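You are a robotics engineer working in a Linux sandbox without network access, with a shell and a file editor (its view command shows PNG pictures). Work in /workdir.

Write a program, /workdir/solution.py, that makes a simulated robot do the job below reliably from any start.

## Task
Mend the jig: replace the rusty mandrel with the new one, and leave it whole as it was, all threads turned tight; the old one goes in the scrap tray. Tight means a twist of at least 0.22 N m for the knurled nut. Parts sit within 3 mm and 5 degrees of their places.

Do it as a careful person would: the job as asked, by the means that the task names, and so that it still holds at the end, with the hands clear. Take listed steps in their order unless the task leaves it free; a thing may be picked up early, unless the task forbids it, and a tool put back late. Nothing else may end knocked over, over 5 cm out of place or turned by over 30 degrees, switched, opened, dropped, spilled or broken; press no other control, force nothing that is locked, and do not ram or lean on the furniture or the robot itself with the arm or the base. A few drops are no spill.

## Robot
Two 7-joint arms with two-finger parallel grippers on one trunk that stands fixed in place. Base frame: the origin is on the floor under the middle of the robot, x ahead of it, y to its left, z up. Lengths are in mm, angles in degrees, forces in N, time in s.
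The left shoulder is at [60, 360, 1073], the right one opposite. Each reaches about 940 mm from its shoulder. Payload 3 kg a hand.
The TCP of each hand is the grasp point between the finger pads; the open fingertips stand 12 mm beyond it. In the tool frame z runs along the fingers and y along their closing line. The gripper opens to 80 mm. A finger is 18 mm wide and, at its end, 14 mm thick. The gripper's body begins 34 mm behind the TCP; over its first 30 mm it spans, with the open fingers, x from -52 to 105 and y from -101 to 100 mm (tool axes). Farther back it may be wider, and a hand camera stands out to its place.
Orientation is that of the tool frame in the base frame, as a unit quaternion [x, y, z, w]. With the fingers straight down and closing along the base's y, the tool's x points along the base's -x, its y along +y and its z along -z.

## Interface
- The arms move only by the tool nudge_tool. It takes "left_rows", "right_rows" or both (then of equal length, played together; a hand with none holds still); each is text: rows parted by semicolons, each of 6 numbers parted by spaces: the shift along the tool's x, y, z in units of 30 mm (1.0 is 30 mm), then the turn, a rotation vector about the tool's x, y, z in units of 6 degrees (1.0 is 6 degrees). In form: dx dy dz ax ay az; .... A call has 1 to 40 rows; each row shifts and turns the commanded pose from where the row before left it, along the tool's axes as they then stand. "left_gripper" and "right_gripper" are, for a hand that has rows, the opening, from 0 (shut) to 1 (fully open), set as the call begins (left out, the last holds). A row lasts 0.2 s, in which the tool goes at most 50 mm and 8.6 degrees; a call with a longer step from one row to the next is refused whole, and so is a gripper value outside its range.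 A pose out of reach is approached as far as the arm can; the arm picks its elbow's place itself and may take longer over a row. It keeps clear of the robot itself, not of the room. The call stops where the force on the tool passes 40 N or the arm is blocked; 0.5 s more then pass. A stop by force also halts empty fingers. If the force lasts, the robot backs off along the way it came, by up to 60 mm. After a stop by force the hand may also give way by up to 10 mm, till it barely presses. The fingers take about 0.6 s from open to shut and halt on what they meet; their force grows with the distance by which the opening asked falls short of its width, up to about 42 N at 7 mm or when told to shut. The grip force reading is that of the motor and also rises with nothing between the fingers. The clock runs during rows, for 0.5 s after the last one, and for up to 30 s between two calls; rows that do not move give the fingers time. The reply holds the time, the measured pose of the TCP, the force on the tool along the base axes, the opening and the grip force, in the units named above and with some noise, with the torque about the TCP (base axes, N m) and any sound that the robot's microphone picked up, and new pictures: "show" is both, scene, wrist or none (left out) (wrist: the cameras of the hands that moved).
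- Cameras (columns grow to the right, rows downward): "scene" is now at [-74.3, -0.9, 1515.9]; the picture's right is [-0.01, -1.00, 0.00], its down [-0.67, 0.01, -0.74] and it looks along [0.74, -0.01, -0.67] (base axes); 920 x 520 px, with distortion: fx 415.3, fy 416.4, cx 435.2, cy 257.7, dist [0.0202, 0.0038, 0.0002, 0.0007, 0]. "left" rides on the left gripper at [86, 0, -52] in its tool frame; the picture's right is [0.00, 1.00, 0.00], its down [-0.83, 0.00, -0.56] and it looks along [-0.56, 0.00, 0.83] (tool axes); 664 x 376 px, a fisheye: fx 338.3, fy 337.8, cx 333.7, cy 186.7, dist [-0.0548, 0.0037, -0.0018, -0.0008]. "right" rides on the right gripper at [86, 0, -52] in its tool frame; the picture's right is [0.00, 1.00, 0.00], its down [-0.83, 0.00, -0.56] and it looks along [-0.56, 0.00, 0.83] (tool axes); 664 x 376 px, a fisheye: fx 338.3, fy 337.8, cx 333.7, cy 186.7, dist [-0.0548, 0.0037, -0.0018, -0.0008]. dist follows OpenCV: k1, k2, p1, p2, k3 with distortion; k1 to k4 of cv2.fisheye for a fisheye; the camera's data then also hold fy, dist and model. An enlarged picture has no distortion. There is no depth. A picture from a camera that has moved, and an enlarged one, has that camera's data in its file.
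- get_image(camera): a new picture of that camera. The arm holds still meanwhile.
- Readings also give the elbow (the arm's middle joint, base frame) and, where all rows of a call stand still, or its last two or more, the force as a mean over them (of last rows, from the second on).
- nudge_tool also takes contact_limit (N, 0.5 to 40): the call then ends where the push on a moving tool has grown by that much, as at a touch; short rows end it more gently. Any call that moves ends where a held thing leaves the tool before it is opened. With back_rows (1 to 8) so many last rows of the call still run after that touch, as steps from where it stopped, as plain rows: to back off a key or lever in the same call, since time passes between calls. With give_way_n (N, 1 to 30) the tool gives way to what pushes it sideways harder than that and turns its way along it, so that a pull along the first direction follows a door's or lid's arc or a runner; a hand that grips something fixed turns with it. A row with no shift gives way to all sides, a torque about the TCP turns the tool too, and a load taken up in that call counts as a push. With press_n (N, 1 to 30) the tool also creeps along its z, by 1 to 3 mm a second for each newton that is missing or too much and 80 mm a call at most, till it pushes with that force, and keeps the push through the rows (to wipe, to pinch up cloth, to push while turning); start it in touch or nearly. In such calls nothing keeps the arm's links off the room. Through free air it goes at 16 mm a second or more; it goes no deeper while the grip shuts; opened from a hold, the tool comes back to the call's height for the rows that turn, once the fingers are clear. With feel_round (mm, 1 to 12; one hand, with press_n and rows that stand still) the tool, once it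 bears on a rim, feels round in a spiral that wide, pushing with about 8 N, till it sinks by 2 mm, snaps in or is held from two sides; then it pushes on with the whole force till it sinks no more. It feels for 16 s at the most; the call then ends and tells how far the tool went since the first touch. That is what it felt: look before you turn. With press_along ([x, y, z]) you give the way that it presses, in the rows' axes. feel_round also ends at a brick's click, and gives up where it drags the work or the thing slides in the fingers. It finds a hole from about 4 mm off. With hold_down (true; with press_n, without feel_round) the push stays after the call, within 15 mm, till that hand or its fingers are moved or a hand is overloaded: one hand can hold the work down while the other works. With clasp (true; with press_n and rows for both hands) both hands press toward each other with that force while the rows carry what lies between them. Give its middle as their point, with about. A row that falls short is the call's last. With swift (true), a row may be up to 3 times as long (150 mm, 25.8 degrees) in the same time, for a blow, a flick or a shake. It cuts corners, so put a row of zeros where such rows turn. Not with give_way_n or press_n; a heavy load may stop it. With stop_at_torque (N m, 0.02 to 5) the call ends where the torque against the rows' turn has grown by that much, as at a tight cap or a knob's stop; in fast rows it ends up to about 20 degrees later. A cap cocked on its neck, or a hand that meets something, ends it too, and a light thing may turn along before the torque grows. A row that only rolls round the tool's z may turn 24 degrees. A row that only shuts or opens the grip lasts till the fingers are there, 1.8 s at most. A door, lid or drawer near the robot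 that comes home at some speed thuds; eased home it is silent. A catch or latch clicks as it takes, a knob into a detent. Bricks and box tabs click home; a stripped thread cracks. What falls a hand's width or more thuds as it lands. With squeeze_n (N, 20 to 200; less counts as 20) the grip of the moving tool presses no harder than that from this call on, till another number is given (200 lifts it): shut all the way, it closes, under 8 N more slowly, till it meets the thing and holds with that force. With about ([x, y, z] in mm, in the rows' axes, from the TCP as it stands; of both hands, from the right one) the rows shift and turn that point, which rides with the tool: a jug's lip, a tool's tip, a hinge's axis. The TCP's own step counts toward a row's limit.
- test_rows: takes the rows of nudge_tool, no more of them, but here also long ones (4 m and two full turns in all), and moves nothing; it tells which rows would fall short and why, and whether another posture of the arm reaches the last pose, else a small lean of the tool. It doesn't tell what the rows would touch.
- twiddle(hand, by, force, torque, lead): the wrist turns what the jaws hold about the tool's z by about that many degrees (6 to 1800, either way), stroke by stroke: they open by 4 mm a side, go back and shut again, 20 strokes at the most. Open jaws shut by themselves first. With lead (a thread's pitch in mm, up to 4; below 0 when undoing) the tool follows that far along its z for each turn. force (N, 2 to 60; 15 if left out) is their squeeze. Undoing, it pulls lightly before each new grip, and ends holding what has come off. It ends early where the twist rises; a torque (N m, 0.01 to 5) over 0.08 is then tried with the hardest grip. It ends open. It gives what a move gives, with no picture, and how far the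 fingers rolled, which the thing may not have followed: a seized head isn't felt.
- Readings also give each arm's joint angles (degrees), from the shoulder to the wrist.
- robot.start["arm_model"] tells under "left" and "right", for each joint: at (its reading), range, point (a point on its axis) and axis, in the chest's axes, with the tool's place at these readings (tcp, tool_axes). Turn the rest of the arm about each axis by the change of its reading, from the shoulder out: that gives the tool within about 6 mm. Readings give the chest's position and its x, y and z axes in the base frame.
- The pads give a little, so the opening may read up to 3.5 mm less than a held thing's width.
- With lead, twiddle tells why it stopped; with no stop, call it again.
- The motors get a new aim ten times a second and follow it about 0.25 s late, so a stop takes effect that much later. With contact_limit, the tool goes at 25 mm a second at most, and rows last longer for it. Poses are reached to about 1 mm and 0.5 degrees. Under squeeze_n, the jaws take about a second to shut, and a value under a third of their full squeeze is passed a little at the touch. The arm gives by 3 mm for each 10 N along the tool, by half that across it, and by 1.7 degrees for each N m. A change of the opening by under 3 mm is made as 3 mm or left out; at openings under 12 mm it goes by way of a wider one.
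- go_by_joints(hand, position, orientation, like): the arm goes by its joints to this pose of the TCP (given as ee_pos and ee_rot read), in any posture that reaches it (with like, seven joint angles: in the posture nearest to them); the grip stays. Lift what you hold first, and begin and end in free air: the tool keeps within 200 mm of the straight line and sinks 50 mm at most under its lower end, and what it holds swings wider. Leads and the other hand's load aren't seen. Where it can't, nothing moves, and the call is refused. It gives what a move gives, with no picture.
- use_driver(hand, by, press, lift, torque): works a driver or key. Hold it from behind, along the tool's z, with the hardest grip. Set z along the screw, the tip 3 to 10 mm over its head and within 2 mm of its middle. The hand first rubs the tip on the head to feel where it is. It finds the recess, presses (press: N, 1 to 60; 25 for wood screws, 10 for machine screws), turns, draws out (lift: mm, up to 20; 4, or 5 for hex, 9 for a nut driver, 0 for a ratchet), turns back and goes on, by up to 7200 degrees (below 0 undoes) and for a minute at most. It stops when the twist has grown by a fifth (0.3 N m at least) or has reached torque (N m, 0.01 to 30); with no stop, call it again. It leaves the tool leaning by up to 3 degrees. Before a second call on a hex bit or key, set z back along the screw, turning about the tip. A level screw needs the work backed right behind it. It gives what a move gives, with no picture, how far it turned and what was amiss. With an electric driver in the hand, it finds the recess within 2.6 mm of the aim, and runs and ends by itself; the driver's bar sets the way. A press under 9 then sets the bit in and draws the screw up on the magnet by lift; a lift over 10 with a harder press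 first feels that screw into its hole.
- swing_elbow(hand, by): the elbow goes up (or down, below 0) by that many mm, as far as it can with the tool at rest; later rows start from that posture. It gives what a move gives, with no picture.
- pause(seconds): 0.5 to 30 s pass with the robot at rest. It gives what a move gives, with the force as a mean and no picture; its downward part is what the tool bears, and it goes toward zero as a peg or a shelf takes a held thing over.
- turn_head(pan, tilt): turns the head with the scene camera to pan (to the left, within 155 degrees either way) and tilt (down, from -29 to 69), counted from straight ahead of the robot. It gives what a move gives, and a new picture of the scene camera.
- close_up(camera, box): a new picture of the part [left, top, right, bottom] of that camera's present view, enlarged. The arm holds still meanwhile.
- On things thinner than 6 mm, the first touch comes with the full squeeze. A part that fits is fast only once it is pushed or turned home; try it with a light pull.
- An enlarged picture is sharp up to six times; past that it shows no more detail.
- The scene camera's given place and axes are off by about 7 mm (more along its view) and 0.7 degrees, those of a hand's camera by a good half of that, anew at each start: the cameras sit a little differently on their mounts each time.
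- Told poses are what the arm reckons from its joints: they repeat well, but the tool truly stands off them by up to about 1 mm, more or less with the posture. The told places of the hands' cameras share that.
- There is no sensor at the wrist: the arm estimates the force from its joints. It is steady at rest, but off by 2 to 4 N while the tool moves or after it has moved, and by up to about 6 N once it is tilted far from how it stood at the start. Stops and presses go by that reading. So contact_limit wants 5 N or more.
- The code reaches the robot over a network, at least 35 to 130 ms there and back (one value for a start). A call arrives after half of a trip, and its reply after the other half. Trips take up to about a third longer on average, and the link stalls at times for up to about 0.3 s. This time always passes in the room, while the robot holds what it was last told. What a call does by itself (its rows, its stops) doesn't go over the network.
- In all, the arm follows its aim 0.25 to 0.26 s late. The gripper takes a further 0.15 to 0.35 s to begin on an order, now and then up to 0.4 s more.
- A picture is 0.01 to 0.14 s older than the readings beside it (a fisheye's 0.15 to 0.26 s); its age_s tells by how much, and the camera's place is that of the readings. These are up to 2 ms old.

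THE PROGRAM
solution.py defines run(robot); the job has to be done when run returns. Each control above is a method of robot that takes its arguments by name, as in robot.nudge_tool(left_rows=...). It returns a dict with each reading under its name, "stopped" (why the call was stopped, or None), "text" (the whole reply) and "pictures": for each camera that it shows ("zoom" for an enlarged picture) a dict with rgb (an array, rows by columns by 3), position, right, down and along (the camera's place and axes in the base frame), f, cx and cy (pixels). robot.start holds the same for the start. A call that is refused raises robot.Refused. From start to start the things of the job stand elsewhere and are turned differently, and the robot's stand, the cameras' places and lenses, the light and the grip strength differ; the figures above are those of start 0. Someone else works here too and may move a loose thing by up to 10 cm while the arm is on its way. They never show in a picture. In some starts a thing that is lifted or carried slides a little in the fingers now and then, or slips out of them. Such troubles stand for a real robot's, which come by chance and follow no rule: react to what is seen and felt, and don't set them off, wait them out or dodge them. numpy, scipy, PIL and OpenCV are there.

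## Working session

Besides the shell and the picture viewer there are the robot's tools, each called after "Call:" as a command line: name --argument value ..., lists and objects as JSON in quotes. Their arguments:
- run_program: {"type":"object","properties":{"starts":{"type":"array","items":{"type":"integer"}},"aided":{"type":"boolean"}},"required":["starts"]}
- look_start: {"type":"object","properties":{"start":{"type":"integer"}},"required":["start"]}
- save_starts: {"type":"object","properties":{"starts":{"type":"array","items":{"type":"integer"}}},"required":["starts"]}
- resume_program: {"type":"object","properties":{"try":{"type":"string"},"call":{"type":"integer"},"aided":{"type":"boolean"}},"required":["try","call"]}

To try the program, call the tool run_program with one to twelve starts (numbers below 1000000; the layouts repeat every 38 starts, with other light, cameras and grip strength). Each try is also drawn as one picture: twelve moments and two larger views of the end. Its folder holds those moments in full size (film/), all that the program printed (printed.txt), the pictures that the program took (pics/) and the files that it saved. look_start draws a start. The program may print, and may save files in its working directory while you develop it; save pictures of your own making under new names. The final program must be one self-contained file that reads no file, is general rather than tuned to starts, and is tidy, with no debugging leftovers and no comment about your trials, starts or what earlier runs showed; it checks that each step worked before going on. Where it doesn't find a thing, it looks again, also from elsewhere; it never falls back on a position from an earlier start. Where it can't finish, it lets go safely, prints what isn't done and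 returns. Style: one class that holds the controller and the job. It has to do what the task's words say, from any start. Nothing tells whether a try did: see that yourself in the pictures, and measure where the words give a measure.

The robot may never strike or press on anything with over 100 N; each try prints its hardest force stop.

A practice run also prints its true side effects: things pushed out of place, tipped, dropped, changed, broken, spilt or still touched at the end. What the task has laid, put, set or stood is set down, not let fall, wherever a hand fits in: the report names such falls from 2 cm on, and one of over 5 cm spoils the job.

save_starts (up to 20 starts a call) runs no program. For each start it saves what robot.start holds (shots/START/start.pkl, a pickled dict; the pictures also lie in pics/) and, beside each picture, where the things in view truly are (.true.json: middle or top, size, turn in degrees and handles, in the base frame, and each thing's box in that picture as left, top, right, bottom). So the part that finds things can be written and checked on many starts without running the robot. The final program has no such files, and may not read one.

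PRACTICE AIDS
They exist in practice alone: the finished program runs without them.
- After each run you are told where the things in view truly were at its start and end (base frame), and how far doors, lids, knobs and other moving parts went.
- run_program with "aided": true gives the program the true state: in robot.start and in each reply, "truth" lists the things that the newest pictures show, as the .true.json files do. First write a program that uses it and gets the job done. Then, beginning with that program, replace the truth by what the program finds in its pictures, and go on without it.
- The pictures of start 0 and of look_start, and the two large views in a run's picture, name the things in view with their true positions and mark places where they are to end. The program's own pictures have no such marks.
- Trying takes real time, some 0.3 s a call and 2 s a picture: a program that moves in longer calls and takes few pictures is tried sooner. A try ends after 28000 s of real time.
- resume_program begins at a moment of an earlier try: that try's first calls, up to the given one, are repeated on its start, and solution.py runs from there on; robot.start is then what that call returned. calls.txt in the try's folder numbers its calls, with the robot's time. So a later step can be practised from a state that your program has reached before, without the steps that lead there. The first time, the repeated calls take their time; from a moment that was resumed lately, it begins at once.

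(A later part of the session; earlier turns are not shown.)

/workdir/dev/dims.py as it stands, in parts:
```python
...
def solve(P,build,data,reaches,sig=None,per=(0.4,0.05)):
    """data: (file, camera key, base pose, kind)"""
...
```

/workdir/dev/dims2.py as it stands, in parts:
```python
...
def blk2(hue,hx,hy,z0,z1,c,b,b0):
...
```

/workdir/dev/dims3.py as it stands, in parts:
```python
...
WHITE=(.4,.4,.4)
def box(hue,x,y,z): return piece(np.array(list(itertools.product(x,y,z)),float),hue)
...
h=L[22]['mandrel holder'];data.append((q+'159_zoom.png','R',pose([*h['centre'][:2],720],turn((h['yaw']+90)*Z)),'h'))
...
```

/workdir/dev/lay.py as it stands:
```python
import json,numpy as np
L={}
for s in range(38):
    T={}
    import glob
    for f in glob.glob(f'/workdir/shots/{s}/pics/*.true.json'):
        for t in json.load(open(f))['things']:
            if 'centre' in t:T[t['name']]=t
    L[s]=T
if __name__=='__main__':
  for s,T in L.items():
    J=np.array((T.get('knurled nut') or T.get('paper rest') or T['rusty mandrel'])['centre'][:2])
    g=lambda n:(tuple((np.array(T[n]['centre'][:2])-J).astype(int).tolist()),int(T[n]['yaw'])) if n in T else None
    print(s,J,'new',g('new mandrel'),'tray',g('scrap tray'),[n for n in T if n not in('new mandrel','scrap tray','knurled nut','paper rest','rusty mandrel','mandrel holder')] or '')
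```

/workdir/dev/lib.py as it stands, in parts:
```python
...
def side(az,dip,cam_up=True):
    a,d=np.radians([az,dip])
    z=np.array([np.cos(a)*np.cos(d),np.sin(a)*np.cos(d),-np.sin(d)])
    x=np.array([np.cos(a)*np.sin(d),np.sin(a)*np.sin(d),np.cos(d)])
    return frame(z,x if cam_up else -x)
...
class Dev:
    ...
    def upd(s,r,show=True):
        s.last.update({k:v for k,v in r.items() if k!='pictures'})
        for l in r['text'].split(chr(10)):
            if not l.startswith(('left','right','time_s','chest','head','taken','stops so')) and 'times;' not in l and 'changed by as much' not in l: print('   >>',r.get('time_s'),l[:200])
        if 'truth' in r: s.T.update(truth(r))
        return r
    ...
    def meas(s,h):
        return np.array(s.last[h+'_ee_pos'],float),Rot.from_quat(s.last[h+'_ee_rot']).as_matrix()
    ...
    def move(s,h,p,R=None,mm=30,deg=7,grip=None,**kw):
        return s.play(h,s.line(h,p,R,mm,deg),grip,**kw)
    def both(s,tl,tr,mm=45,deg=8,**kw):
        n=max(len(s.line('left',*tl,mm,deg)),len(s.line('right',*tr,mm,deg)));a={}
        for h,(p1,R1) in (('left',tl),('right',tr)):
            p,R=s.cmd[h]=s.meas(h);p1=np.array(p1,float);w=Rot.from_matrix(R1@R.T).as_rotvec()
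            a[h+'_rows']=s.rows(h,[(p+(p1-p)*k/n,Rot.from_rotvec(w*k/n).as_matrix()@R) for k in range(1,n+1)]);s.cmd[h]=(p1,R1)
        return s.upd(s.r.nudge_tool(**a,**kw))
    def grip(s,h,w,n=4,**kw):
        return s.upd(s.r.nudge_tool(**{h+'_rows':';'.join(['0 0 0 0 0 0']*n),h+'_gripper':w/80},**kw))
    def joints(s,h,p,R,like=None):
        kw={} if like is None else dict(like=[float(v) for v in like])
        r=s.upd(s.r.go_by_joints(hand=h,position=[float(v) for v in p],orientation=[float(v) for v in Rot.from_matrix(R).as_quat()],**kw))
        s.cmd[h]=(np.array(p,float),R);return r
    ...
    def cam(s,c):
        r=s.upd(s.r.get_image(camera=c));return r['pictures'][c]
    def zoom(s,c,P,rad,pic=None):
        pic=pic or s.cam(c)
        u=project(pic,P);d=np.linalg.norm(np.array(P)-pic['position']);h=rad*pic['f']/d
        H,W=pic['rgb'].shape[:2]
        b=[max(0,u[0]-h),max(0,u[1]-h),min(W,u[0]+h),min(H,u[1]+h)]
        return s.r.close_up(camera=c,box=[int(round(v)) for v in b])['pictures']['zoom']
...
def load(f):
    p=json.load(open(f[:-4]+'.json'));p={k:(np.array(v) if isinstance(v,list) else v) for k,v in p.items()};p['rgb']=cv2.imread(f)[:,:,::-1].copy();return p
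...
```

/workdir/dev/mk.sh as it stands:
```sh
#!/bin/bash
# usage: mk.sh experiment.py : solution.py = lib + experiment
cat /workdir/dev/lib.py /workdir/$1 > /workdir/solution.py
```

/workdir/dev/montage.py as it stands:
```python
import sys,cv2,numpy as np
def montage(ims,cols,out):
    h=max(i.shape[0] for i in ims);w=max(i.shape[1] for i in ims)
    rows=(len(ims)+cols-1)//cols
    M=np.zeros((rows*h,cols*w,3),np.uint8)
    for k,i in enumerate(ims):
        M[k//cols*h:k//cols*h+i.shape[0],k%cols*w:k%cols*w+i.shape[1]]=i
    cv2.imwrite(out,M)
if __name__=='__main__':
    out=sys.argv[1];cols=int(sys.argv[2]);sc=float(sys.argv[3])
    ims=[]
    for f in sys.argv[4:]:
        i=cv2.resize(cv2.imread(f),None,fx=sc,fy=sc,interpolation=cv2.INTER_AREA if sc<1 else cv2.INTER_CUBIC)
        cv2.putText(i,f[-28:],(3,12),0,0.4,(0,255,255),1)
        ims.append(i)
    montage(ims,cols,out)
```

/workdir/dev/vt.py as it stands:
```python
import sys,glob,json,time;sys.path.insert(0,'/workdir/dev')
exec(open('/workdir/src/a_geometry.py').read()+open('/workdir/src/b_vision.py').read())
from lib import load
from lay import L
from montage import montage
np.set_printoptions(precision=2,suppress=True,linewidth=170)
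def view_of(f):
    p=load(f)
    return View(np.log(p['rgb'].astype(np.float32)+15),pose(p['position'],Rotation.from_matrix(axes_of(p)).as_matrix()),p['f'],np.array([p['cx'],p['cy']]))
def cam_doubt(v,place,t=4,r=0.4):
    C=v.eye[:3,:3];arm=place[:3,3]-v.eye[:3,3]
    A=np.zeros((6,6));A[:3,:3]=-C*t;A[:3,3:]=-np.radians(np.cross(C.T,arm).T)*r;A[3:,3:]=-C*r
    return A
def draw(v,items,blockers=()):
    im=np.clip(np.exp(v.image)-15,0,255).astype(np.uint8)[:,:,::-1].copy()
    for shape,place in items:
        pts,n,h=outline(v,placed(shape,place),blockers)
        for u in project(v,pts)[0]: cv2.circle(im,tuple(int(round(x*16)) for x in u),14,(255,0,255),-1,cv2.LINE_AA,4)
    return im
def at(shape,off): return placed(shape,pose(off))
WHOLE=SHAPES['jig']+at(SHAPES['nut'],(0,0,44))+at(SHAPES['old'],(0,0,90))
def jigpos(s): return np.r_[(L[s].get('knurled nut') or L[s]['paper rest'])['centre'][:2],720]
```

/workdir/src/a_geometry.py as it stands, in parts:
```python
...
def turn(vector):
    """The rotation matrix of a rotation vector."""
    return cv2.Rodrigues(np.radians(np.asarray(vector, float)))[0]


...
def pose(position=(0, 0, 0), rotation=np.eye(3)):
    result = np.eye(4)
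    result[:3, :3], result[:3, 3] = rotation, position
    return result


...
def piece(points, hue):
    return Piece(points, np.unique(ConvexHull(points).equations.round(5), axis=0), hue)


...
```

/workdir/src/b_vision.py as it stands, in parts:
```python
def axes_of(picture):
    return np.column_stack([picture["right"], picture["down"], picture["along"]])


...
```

View /workdir/dev/m.png

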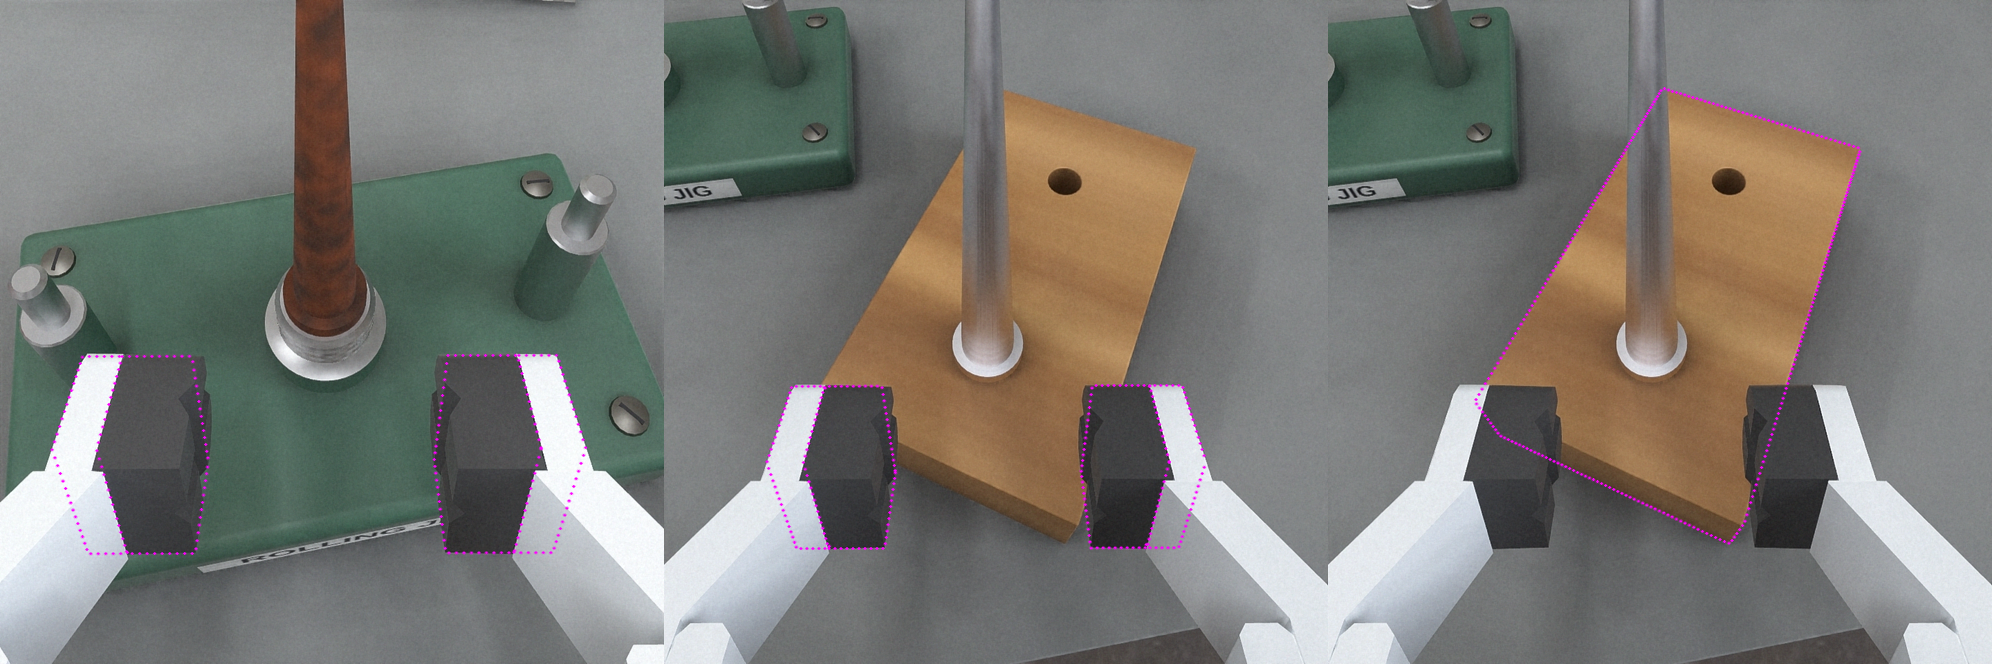

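```bash
cd /workdir && cat > dev/f1.py <<'EOF'
exec(open('/workdir/dev/vt.py').read())
import pickle
s0=pickle.load(open('shots/22/start.pkl','rb'))
T0=pose(s0['right_ee_pos'],Rotation.from_quat(s0['right_ee_rot']).as_matrix());p=s0['pictures']['right']
MOUNT=np.linalg.inv(T0)@pose(p['position'],Rotation.from_matrix(axes_of(p)).as_matrix())
c=np.array([1.44,1.56,-0.49,-0.03,-0.06,0.26]);E=MOUNT@pose(c[:3],turn(c[3:]));print(E)
v=view_of('runs/020_start22/pics/131_zoom.png')
def bp(u,x):
    d=E[:3,:3]@np.r_[(np.array(u)-v.centre)/v.focal,1];return E[:3,3]+d*(x-E[0,3])/d[0]
for n,u,x in [('tip outer',(123,354),9),('tip inner',(204,354),9),('back outer',(92,471),9),('back inner',(181,469),9),('bottom inner',(194,553),-9),('bot outer',(128,553),-9),('shell tip',(86,354),9),('shell back',(46,471),9),('R tip outer',(517,355),9),('R tip inner',(437,355),9),('R back outer',(548,471),9),('R back inner',(459,469),9),('R bottom inner',(445,553),-9),('R shell',(556,355),9),('arm',(32,471),9),('arm2',(103,471),9)]:
    print(n,bp(u,x))
im=cv2.imread('runs/020_start22/pics/131_zoom.png')[330:664,0:332];cv2.imwrite('dev/m.png',cv2.resize(im,None,fx=3,fy=3,interpolation=cv2.INTER_CUBIC))
EOF
python dev/f1.py
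```

```text
[[ -0.    -0.83  -0.56  84.39]
 [  1.    -0.    -0.     1.85]
 [  0.    -0.56   0.83 -53.38]
 [  0.     0.     0.     1.  ]]
tip outer [  9.   -23.59   8.26]
tip inner [  9.   -13.64   8.26]
back outer [  9.   -23.44  -7.1 ]
back inner [  9.   -14.03  -6.87]
bottom inner [ -9.   -14.52  -6.56]
bot outer [ -9.   -22.44  -6.56]
shell tip [  9.   -28.14   8.27]
shell back [  9.   -28.32  -7.1 ]
R tip outer [ 9.   24.71  8.07]
R tip inner [ 9.   14.93  8.08]
R back outer [ 9.   24.89 -7.11]
R back inner [ 9.   15.5  -6.88]
R bottom inner [-9.   15.56 -6.56]
R shell [ 9.   29.48  8.07]
arm [  9.   -29.81  -7.1 ]
arm2 [  9.   -22.27  -7.1 ]
```

View /workdir/dev/m.png

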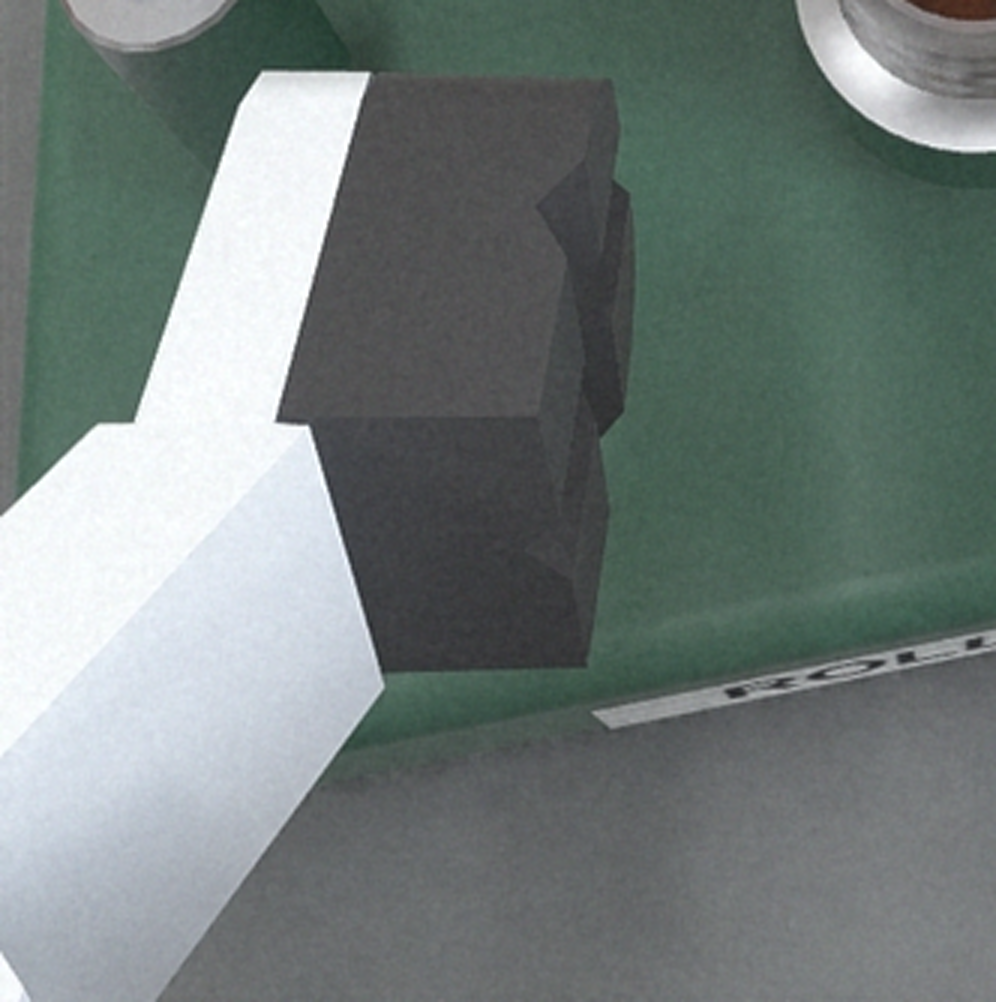

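```bash
cd /workdir && cat > dev/dims4.py <<'EOF'
exec(open('/workdir/dev/dims3.py').read().split("P=dict(x0=9")[0])
def mount(s,h):
    s0=pickle.load(open(f'shots/{s}/start.pkl','rb'));T0=pose(s0[h+'_ee_pos'],Rotation.from_quat(s0[h+'_ee_rot']).as_matrix());p=s0['pictures'][h]
    return np.linalg.inv(T0)@pose(p['position'],Rotation.from_matrix(axes_of(p)).as_matrix())
b0=build
def build(P,kind):
    if kind=='h': return [blk2(WOOD,P['hl'],P['hw'],0,P['hh'],1,.9,.9)]
    if kind=='t': return [blk(RED,P['tl'],P['tw'],0,P['th'],P['tc'],.5,P['tt'])]
    if isinstance(kind,str): return b0(P,kind)
    w=kind/2;s=[]
    for k in(1,-1):
        s+=[box(BLACK,(-8.8,8.8),(k*(w+P['y0']),k*(w+P['y1'])),(P['z0'],P['z1'])),box(WHITE,(0,8.8),(k*(w+P['y1']),k*(w+P['y2'])),(P['z0'],P['z1'])),
           piece(np.array([(x,k*(w+y),z) for x in(-9.5,9) for y,z in((P['y1']-1.3,P['z0']),(15,P['z0']),(17,-28),(26,-28))]),WHITE)]
    return s
P=dict(y0=-.5,y1=9.2,y2=13.8,z0=-7,z1=8.3,hl=60,hw=35,hh=30,tl=95,tw=50,th=30,tc=8,tt=1)
data=[]
for d in sorted(glob.glob('runs/018_start*')):
    s=int(d.split('start')[1]);h=L[s].get('mandrel holder')
    if not h: continue
    H=pose([*h['centre'][:2],720],turn((h['yaw']+90)*Z))
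    f=d+'/pics/019_zoom.png';data+=[(d+'/pics/016_zoom.png',f'r{s}',H,'h'),(f,f'r{s}',H,'h'),(f,f'r{s}',view_of(f).eye@np.linalg.inv(mount(s,'right')),30)]
Q,ims,per=solve(P,build,data,[12,10,8,6,5,4,3,3],sig=dict(hl=.1,hw=.1,hh=.1));print(per[2::3])
M=[ims[k] for k in (2,5,8)]
data=[]
for d in sorted(glob.glob('runs/013_start*')):
    s=int(d.split('start')[1]);h=L[s].get('scrap tray')
    if not h: continue
    f=d+'/pics/003_zoom.png';data+=[(f,f's{s}',pose(jigpos(s)),'onr'),(f,f's{s}',pose([*h['centre'][:2],720],turn((h['yaw']+90)*Z)),'t')]
Q,ims,per=solve(P,build,data,[8,6,5,4,3,3])
montage(M+[cv2.resize(ims[k][100:432,:332],None,fx=2,fy=2) for k in (1,3,5)],3,'dev/m.png')
EOF
time python dev/dims4.py | tail -28
```

```text
[[0.0016, -0.8279, -0.5608, 85.4], [1.0, 0.003, -0.0016, 0.4], [0.0031, -0.5608, 0.828, -52.1], [0.0, 0.0, 0.0, 1.0]]Traceback (most recent call last):
  File "/workdir/dev/dims4.py", line 22, in <module>
    Q,ims,per=solve(P,build,data,[12,10,8,6,5,4,3,3],sig=dict(hl=.1,hw=.1,hh=.1));print(per[2::3])
              ~~~~~^^^^^^^^^^^^^^^^^^^^^^^^^^^^^^^^^^^^^^^^^^^^^^^^^^^^^^^^^^^^^^
  File "<string>", line 28, in solve
  File "<string>", line 8, in view_of
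  File "/workdir/dev/lib.py", line 104, in load
    p=json.load(open(f[:-4]+'.json'));p={k:(np.array(v) if isinstance(v,list) else v) for k,v in p.items()};p['rgb']=cv2.imread(f)[:,:,::-1].copy();return p
                ~~~~^^^^^^^^^^^^^^^^
FileNotFoundError: [Errno 2] No such file or directory: 'runs/018_start11/pics/016_zoom.json'

real	0m0.700s
user	0m0.803s
sys	0m0.074s
```

View /workdir/dev/m.png

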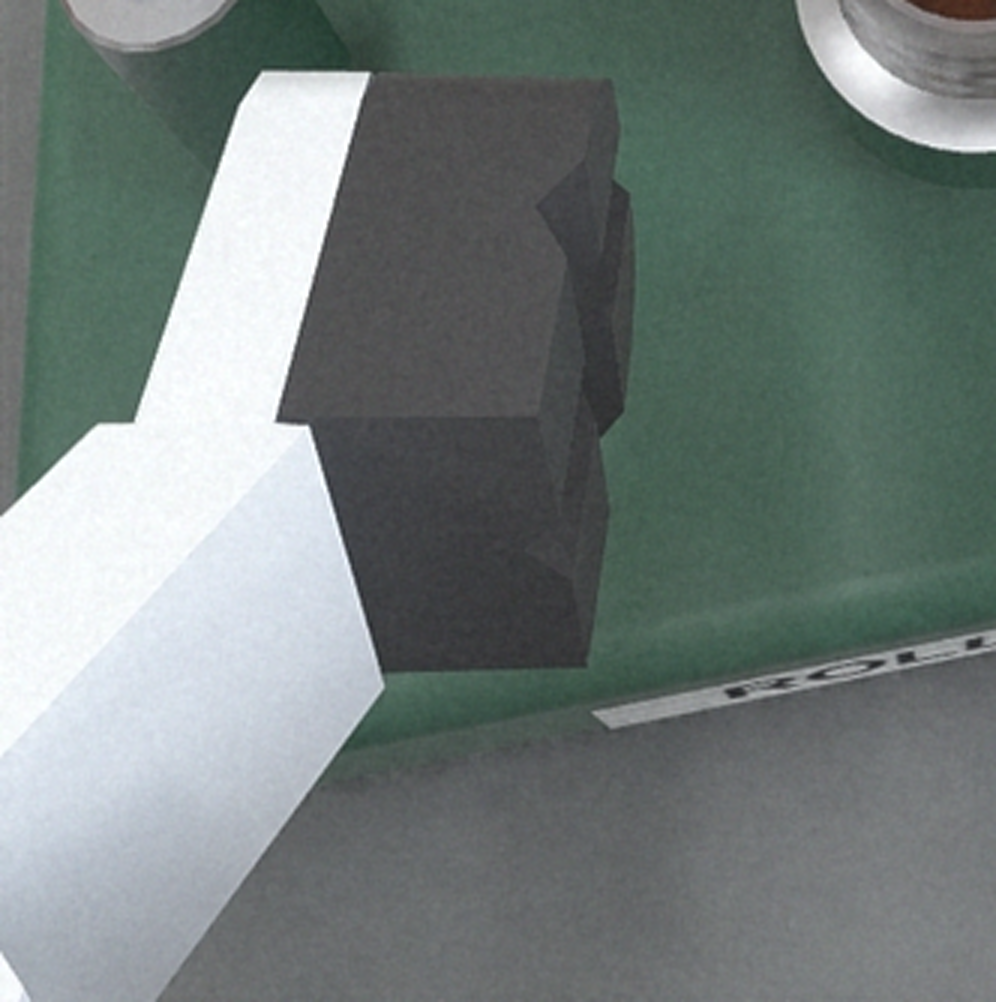

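```bash
cd /workdir && sed -i "s|    f=d+'/pics/019_zoom.png';data+=\[(d+'/pics/016_zoom.png',|    zz=sorted(glob.glob(d+'/pics/*_zoom.png'));f=zz[2];data+=[(zz[1],|" dev/dims4.py && time python dev/dims4.py | tail -28
```

```text
[[0.0016, -0.8279, -0.5608, 85.4], [1.0, 0.003, -0.0016, 0.4], [0.0031, -0.5608, 0.828, -52.1], [0.0, 0.0, 0.0, 1.0]]
{'y0': -0.24, 'y1': 8.99, 'y2': 13.79, 'z0': -9.43, 'z1': 5.32, 'hl': 60.46, 'hw': 35.34, 'hh': 30.04, 'tl': 95.0, 'tw': 50.0, 'th': 30.0, 'tc': 8.0, 'tt': 1.0} med 0.25026370620673777
r10 [ 0.39  3.06 -7.09  0.27 -0.13 -0.55]
r11 [-0.48  2.55  1.96 -0.14  0.51 -0.22]
r12 [ 2.36  4.43 -2.7   0.54  0.63  0.16]
r13 [ 3.29  9.87 -8.43  1.49 -0.12 -0.36]
[[ 1.65 -1.29  0.09 -0.01  0.01  0.04]
 [ 0.09 -1.49 -0.24 -0.01  0.01  0.03]
 [ 0.65 -0.94 -0.6  -0.    0.   -0.01]
 [ 1.62  0.21  0.27 -0.01 -0.    0.04]
 [ 0.27  0.26  0.09 -0.    0.    0.03]
 [ 1.29  0.08  0.11  0.    0.    0.02]
 [ 0.65  0.44  0.2   0.   -0.   -0.  ]
 [ 0.87 -0.74  0.14  0.   -0.   -0.03]
 [ 0.99 -0.63 -0.04  0.    0.   -0.04]
 [ 1.01 -0.73  0.23 -0.01  0.    0.04]
 [ 0.65 -0.56  0.43  0.01 -0.   -0.03]]
{'y0': -0.5, 'y1': 9.2, 'y2': 13.8, 'z0': -7.0, 'z1': 8.3, 'hl': 60.0, 'hw': 35.0, 'hh': 30.0, 'tl': 95.15, 'tw': 50.15, 'th': 27.83, 'tc': 8.19, 'tt': 2.04} med 0.2471227037939295
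s1 [-2.27  3.02  1.1  -0.55  0.31  0.03]
s16 [ 1.38  0.23 -6.11 -0.09 -0.26 -0.34]
s17 [ 1.29  3.93 -4.84 -0.23  0.12 -0.32]
s2 [-4.08  1.27 -6.85 -0.79  0.08 -0.03]
real	0m12.996s
user	0m16.030s
sys	0m0.738s
```

```bash
cd /workdir && cat > dev/e18.py <<'EOF'
def run(robot):
    d=Dev(robot);D=side(0,90,False);J=np.array(d.T['knurled nut']['centre'] if 'knurled nut' in d.T else d.T['paper rest']['centre'],float);J[2]=740;log=[]
    d.both(([450,380,1020],D),([450,-380,1020],D))
    d.upd(robot.turn_head(pan=0,tilt=42));log.append(('scene',robot.close_up(camera='scene',box=[190,130,640,384])['pictures']['zoom'],None,None))
    def shot(h,kind,P,rad):
        p,R=d.meas(h);pic=d.cam(h);z=d.zoom(h,P,rad,pic);log.append((kind,z,h,dict(p=p,R=R,w=d.last[h+'_grip_width'],q=d.last[h+'_joint angles'])))
    def fingers(h,w):
        d.grip(h,w,5);p,R=d.meas(h);log.append(('fingers',robot.close_up(camera=h,box=[160,140,510,376])['pictures']['zoom'],h,dict(p=p,R=R,w=d.last[h+'_grip_width'],q=d.last[h+'_joint angles'])))
    for h,k,like in (('left',1,[35,62,0,80,-135,40,-35]),('right',-1,[30,50,0,90,-130,40,-25])):
        d.move(h,J+[-60,0,230],D,mm=45);d.grip(h,80,2);shot(h,'jig',J,110)
        d.move(h,J+[0,k*80,170],side(90*k,112),mm=45);d.grip(h,80,2);shot(h,'jig',J,110);fingers(h,80);fingers(h,30)
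        d.move(h,[600,k*150,1020],D,mm=45)
        d.joints(h,[600,k*60,1020],side(-11,20),like=like);d.move(h,J+[-50,8,165]);d.grip(h,62,4);shot(h,'jig',J,110);fingers(h,62)
        d.move(h,[600,k*60,1020]);d.joints(h,[450,k*380,1020],D,like=[12,0,0,130,0,50,17])
    for l in log: l[1]['rgb']=np.array(l[1]['rgb'])
    pickle.dump((log,{k:v for k,v in robot.start.items()},J),open('calib.pkl','wb'))
EOF
dev/mk.sh dev/e18.py
```

```text
(no output)
```

Call:
run_program --starts '[0,1,4,9,16,23]' --aided true

```text
start 0: the program ran to its end; ended at 68 s after 47 calls; force stops 0; side effects: none; picture: runs/023_start0/film.png
truly, at the start (base frame, mm): new mandrel middle [802.0, -197.0, 798.0], turned -68.0 degrees; paper rest middle [785.0, -30.0, 782.0], turned -90.0 degrees; knurled nut middle [785.0, -30.0, 764.0], turned -90.0 degrees; rusty mandrel middle [785.0, -30.0, 810.0], turned -90.0 degrees; scrap tray top [795.0, 173.0, 724.0], turned -55.0 degrees; scrap tray middle [795.0, 173.0, 735.0], turned -55.0 degrees; mandrel holder middle [830.0, -185.0, 735.0], turned -68.0 degrees
truly, at the end (base frame, mm): new mandrel middle [802.0, -197.0, 798.0], turned -68.0 degrees; paper rest middle [785.0, -30.0, 782.0], turned -90.0 degrees; knurled nut middle [785.0, -30.0, 764.0], turned -90.0 degrees; rusty mandrel middle [785.0, -30.0, 810.0], turned -90.0 degrees; scrap tray top [795.0, 173.0, 724.0], turned -55.0 degrees; top plate middle [680.0, 580.0, 732.0], turned -90.0 degrees

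start 1: the program ran to its end; ended at 61 s after 47 calls; force stops 0; side effects: none; picture: runs/023_start1/film.png
truly, at the start (base frame, mm): new mandrel middle [659.0, -221.0, 798.0], turned -112.0 degrees; paper rest middle [735.0, -30.0, 782.0], turned -90.0 degrees; knurled nut middle [735.0, -30.0, 764.0], turned -90.0 degrees; rusty mandrel middle [735.0, -30.0, 810.0], turned -90.0 degrees; scrap tray top [748.0, 158.0, 724.0], turned -74.0 degrees; mandrel holder middle [686.0, -232.0, 735.0], turned -112.0 degrees; scrap tray middle [748.0, 158.0, 735.0], turned -74.0 degrees
truly, at the end (base frame, mm): new mandrel middle [659.0, -221.0, 798.0], turned -112.0 degrees; paper rest middle [735.0, -30.0, 782.0], turned -90.0 degrees; knurled nut middle [735.0, -30.0, 764.0], turned -90.0 degrees; rusty mandrel middle [735.0, -30.0, 810.0], turned -90.0 degrees; scrap tray top [748.0, 158.0, 724.0], turned -74.0 degrees; mandrel holder middle [686.0, -232.0, 735.0], turned -112.0 degrees; top plate middle [630.0, 580.0, 732.0], turned -90.0 degrees; catch tray middle [745.0, 535.0, 731.0], turned -90.0 degrees

start 4: the program ran to its end; ended at 65 s after 47 calls; force stops 0; side effects: none; picture: runs/023_start4/film.png
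truly, at the start (base frame, mm): new mandrel middle [820.0, -338.0, 798.0], turned -53.0 degrees; paper rest middle [735.0, -80.0, 782.0], turned -90.0 degrees; knurled nut middle [735.0, -80.0, 764.0], turned -90.0 degrees; rusty mandrel middle [735.0, -80.0, 810.0], turned -90.0 degrees; scrap tray top [823.0, 93.0, 724.0], turned -97.0 degrees; scrap tray middle [823.0, 93.0, 735.0], turned -97.0 degrees; catch tray middle [745.0, 485.0, 731.0], turned -90.0 degrees; top plate middle [630.0, 530.0, 732.0], turned -90.0 degrees
truly, at the end (base frame, mm): new mandrel middle [820.0, -338.0, 798.0], turned -53.0 degrees; paper rest middle [735.0, -80.0, 782.0], turned -90.0 degrees; knurled nut middle [735.0, -80.0, 764.0], turned -90.0 degrees; rusty mandrel middle [735.0, -80.0, 810.0], turned -90.0 degrees; scrap tray top [823.0, 93.0, 724.0], turned -97.0 degrees; top plate middle [630.0, 530.0, 732.0], turned -90.0 degrees; thumb nut middle [605.0, 637.0, 728.0], turned -90.0 degrees; catch tray middle [745.0, 485.0, 731.0], turned -90.0 degrees; thumb nut middle [663.0, 637.0, 728.0], turned -90.0 degrees

start 9: the program ran to its end; ended at 66 s after 47 calls; force stops 0; side effects: none; picture: runs/023_start9/film.png
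truly, at the start (base frame, mm): new mandrel middle [794.0, -221.0, 798.0], turned -85.0 degrees; paper rest middle [785.0, -80.0, 782.0], turned -90.0 degrees; knurled nut middle [785.0, -80.0, 764.0], turned -90.0 degrees; rusty mandrel middle [785.0, -80.0, 810.0], turned -90.0 degrees; scrap tray top [816.0, 199.0, 724.0], turned -74.0 degrees; mandrel holder middle [824.0, -218.0, 735.0], turned -85.0 degrees; scrap tray middle [816.0, 199.0, 735.0], turned -74.0 degrees
truly, at the end (base frame, mm): new mandrel middle [794.0, -221.0, 798.0], turned -85.0 degrees; paper rest middle [785.0, -80.0, 782.0], turned -90.0 degrees; knurled nut middle [785.0, -80.0, 764.0], turned -90.0 degrees; rusty mandrel middle [785.0, -80.0, 810.0], turned -90.0 degrees; scrap tray top [816.0, 199.0, 724.0], turned -74.0 degrees; top plate middle [680.0, 530.0, 732.0], turned -90.0 degrees; thumb nut middle [655.0, 637.0, 728.0], turned -90.0 degrees

start 16: the program ran to its end; ended at 63 s after 47 calls; force stops 0; side effects: none; picture: runs/023_start16/film.png
truly, at the start (base frame, mm): new mandrel middle [808.0, -273.0, 798.0], turned -73.0 degrees; paper rest middle [735.0, -30.0, 782.0], turned -90.0 degrees; knurled nut middle [735.0, -30.0, 764.0], turned -90.0 degrees; rusty mandrel middle [735.0, -30.0, 810.0], turned -90.0 degrees; scrap tray top [658.0, -165.0, 724.0], turned -144.0 degrees; scrap tray middle [658.0, -165.0, 735.0], turned -144.0 degrees
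truly, at the end (base frame, mm): new mandrel middle [808.0, -273.0, 798.0], turned -73.0 degrees; paper rest middle [735.0, -30.0, 782.0], turned -90.0 degrees; knurled nut middle [735.0, -30.0, 764.0], turned -90.0 degrees; rusty mandrel middle [735.0, -30.0, 810.0], turned -90.0 degrees; scrap tray top [658.0, -165.0, 724.0], turned -144.0 degrees; top plate middle [630.0, 580.0, 732.0], turned -90.0 degrees; scrap tray middle [658.0, -165.0, 735.0], turned -144.0 degrees; catch tray middle [745.0, 535.0, 731.0], turned -90.0 degrees

start 23: the program ran to its end; ended at 64 s after 47 calls; force stops 0; side effects: none; picture: runs/023_start23/film.png
truly, at the start (base frame, mm): new mandrel middle [613.0, -274.0, 798.0], turned -58.0 degrees; paper rest middle [735.0, -80.0, 782.0], turned -90.0 degrees; knurled nut middle [735.0, -80.0, 764.0], turned -90.0 degrees; rusty mandrel middle [735.0, -80.0, 810.0], turned -90.0 degrees; scrap tray top [705.0, 73.0, 724.0], turned -94.0 degrees; mandrel holder middle [639.0, -258.0, 735.0], turned -58.0 degrees; scrap tray middle [705.0, 73.0, 735.0], turned -94.0 degrees
truly, at the end (base frame, mm): new mandrel middle [613.0, -274.0, 798.0], turned -58.0 degrees; paper rest middle [735.0, -80.0, 782.0], turned -90.0 degrees; knurled nut middle [735.0, -80.0, 764.0], turned -90.0 degrees; rusty mandrel middle [735.0, -80.0, 810.0], turned -90.0 degrees; scrap tray top [705.0, 73.0, 724.0], turned -94.0 degrees; mandrel holder middle [639.0, -258.0, 735.0], turned -58.0 degrees; top plate middle [630.0, 530.0, 732.0], turned -90.0 degrees; thumb nut middle [605.0, 637.0, 728.0], turned -90.0 degrees; catch tray middle [745.0, 485.0, 731.0], turned -90.0 degrees; thumb nut middle [663.0,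 637.0, 728.0], turned -90.0 degrees
```

```bash
cd /workdir && find runs/023_start0 -maxdepth 2 -name '*.pkl'; cat > dev/dims5.py <<'EOF'
exec(open('/workdir/dev/dims4.py').read().split("P=dict(y0=")[0])
PICS={}
def view_of(f):
    p=PICS[f];return View(np.log(p['rgb'].astype(np.float32)+15),pose(p['position'],Rotation.from_matrix(axes_of(p)).as_matrix()),p['f'],np.array([p['cx'],p['cy']]))
P=dict(y0=-.5,y1=9.2,y2=13.8,z0=-7,z1=8.3)
data=[]
for f in sorted(glob.glob('runs/023_start*/**/calib.pkl',recursive=True)):
    s=int(f.split('start')[1].split('/')[0]);log,st,Jp=pickle.load(open(f,'rb'))
    for k,(kind,pic,h,m) in enumerate(log):
        if kind=='scene': continue
        PICS[s,k]=pic
        data.append(((s,k),f'{h}{s}',pose(jigpos(s)),'onr') if kind=='jig' else ((s,k),f'{h}{s}',pose(m['p'],m['R']),m['w']))
if __name__=='__main__':
    Q,ims,per=solve(P,build,data,[16,12,10,8,6,5,4,3,3]);print(per[:12]);print(per.reshape(-1,6,6).mean(0),per.reshape(-1,6,6).std(0))
    montage(ims[:6],3,'dev/m.png')
EOF
time python dev/dims5.py | tail -32
```

```text
runs/023_start0/calib.pkl
[[0.0016, -0.8279, -0.5608, 85.4], [1.0, 0.003, -0.0016, 0.4], [0.0031, -0.5608, 0.828, -52.1], [0.0, 0.0, 0.0, 1.0]]
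{'y0': -0.2, 'y1': 9.1, 'y2': 13.86, 'z0': -7.96, 'z1': 6.98} med 0.6876819674932386
left0 [ 0.76  0.77 -0.64  0.66  0.31 -0.  ]
left1 [ 0.04  0.64  0.05  0.62 -0.16  0.08]
left16 [-0.68  0.17  1.13  0.62 -0.38  0.2 ]
left23 [-0.48  3.96  1.19  0.36  0.45  0.23]
[[ 0.37 -1.48  0.99  0.04  0.02  0.  ]
 [ 0.48 -0.41  0.99  0.02  0.02  0.01]
 [ 0.24 -0.42 -0.14  0.    0.    0.  ]
 [ 0.34  0.45 -0.16 -0.    0.01  0.  ]
 [ 0.85 -0.82  0.34  0.    0.01 -0.01]
 [ 0.78  0.09  0.06  0.01  0.   -0.04]
 [-0.   -1.35  0.22  0.03  0.01 -0.  ]
 [ 0.02 -0.54  0.36 -0.01  0.02 -0.  ]
 [ 0.3   0.   -0.37  0.    0.    0.  ]
 [ 0.24 -0.56 -0.32  0.   -0.   -0.  ]
 [-0.69 -0.96 -0.48  0.01  0.   -0.01]
 [ 0.2  -0.88 -0.66 -0.    0.   -0.  ]]
[[-0.16 -0.85  0.37  0.03  0.01 -0.  ]
 [-0.12 -0.37  0.53  0.01  0.    0.  ]
 [-0.03 -0.14 -0.45  0.    0.01 -0.  ]
 [-0.04 -0.05 -0.42 -0.    0.    0.  ]
 [-0.54 -0.64 -0.38  0.01 -0.02 -0.  ]
 [ 0.35 -0.21 -0.09 -0.    0.    0.  ]] [[0.6  0.69 0.33 0.03 0.01 0.  ]
 [0.28 0.51 0.41 0.02 0.01 0.01]
 [0.41 0.32 0.25 0.   0.01 0.  ]
 [0.42 0.49 0.23 0.   0.   0.  ]
 [0.55 0.58 0.39 0.01 0.02 0.  ]
 [0.54 0.72 0.57 0.   0.   0.02]]
real	0m18.437s
user	0m24.314s
sys	0m1.399s
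```

View /workdir/dev/m.png

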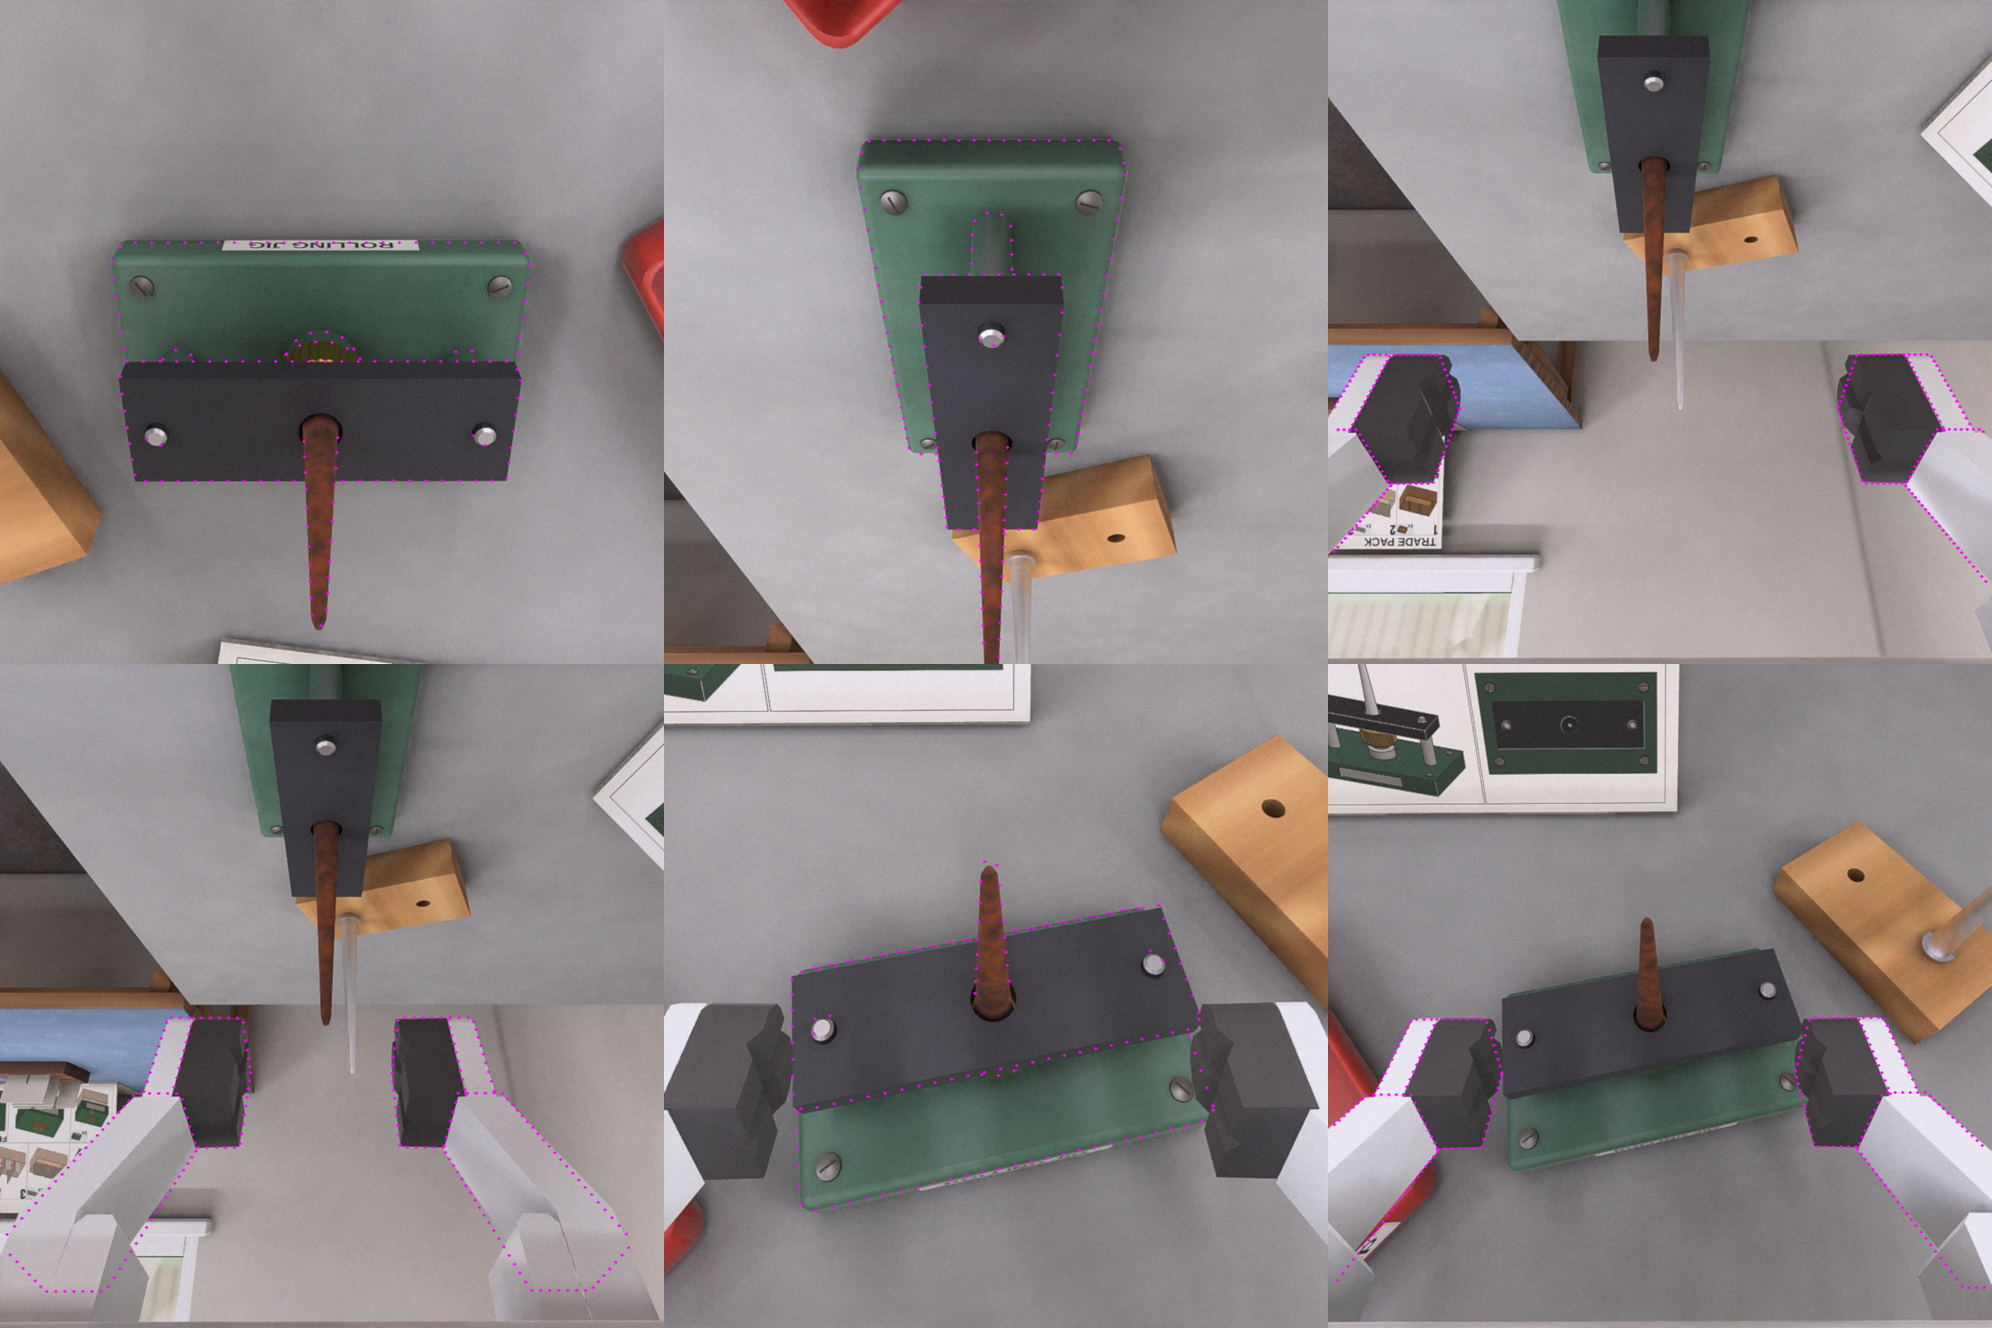

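```bash
cd /workdir && cat > dev/dims6.py <<'EOF'
exec(open('/workdir/dev/dims5.py').read().split("if __name__")[0])
_outline=outline
def outline(v,pieces,blockers,count=260):
    return _outline(v,[p for p in pieces if p.hue is not None],[p for p in pieces if p.hue is None]+list(blockers),count)
b1=b0
def build(P,kind):
    if isinstance(kind,str): return b1(P,kind)
    w=kind/2;s=[]
    for k in(1,-1):
        s+=[box(BLACK,(-P['x0'],8.8),(k*(w+P['y0']),k*(w+P['y1'])),(P['z0'],P['z1'])),box(WHITE,(7.8,8.8),(k*(w+P['y1']),k*(w+P['y2'])),(P['z0'],P['z1'])),
           piece(np.array([(x,k*(w+y),z) for x in(-11,10) for y,z in((7,-7.5),(17,-7.5),(16,-32),(30,-32))]),None),
           box(None,(-10,10),(k*(w-1.5),k*(w+1.5)),(-7.5,10))]
    return s
P=dict(x0=8.8,y0=0,y1=9.2,y2=13.8,z0=-7,z1=8.3)
if __name__=='__main__':
    jd=[d for d in data if isinstance(d[3],str)]
    Q,ims,per=solve(dict(a=0),build,jd,[16,12,10,8,6,5,4,3,3],per=(.6,.05));print(per.reshape(-1,6,6).mean(0),per.reshape(-1,6,6).std(0))
    data=[d for d in data]
    Q,ims,per=solve(P,build,data,[16,12,10,8,6,5,4,3,3],per=(.5,.05));print(per.reshape(-1,6,6).mean(0),per.reshape(-1,6,6).std(0))
    montage(ims[:6],3,'dev/m.png')
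EOF
time python dev/dims6.py | tail -36
```

```text
[[0.0016, -0.8279, -0.5608, 85.4], [1.0, 0.003, -0.0016, 0.4], [0.0031, -0.5608, 0.828, -52.1], [0.0, 0.0, 0.0, 1.0]]
{'a': 0.0} med 0.2696718495713179
left0 [ 0.91 -3.21  0.22 -0.09  0.31  0.02]
left1 [-0.65 -3.54  0.59 -0.15 -0.07  0.08]
left16 [-1.16 -2.43  2.07  0.14 -0.31  0.17]
left23 [-0.    1.49  1.74 -0.06  0.37  0.17]
[[-0.33 -0.98  0.08  0.02 -0.   -0.  ]
 [-0.05 -0.4   0.02 -0.01  0.01  0.  ]
 [-0.23 -1.01  0.04  0.01 -0.02 -0.01]
 [-0.05 -0.84 -0.22  0.    0.    0.  ]
 [-0.21 -0.41 -0.07  0.02  0.01  0.  ]
 [-0.41 -0.54 -0.39  0.   -0.01  0.  ]] [[0.78 0.52 0.37 0.02 0.01 0.  ]
 [0.46 0.71 0.55 0.   0.02 0.01]
 [0.68 0.54 0.42 0.01 0.   0.  ]
 [0.37 0.75 0.24 0.01 0.   0.  ]
 [0.27 0.56 0.34 0.01 0.01 0.  ]
 [0.4  0.59 0.32 0.01 0.01 0.  ]]
{'x0': 10.89, 'y0': 0.0, 'y1': 9.6, 'y2': 14.59, 'z0': -4.57, 'z1': 9.72} med 0.2776248279836915
left0 [ 0.87 -2.16  0.21  0.09  0.29  0.02]
left1 [ 0.02 -2.02  0.82  0.13 -0.17  0.08]
left16 [-0.72 -2.28  1.83  0.19 -0.37  0.19]
left23 [-0.29  1.83  1.85 -0.01  0.38  0.19]
[[-0.15 -0.92 -0.05  0.02  0.   -0.  ]
 [-0.14 -0.42  0.04  0.    0.01 -0.  ]
 [-0.04 -0.1   0.01  0.    0.    0.  ]
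 [ 0.   -0.07 -0.07  0.    0.    0.  ]
 [-0.28 -0.74 -0.26  0.01 -0.02 -0.  ]
 [-0.02 -0.15 -0.03  0.    0.   -0.  ]] [[0.6  0.73 0.34 0.03 0.01 0.01]
 [0.29 0.53 0.5  0.01 0.01 0.01]
 [0.43 0.39 0.3  0.   0.02 0.01]
 [0.45 0.32 0.27 0.   0.01 0.  ]
 [0.54 0.61 0.4  0.02 0.01 0.  ]
 [0.54 0.72 0.54 0.01 0.   0.03]]
real	0m27.189s
user	0m34.982s
sys	0m1.357s
```

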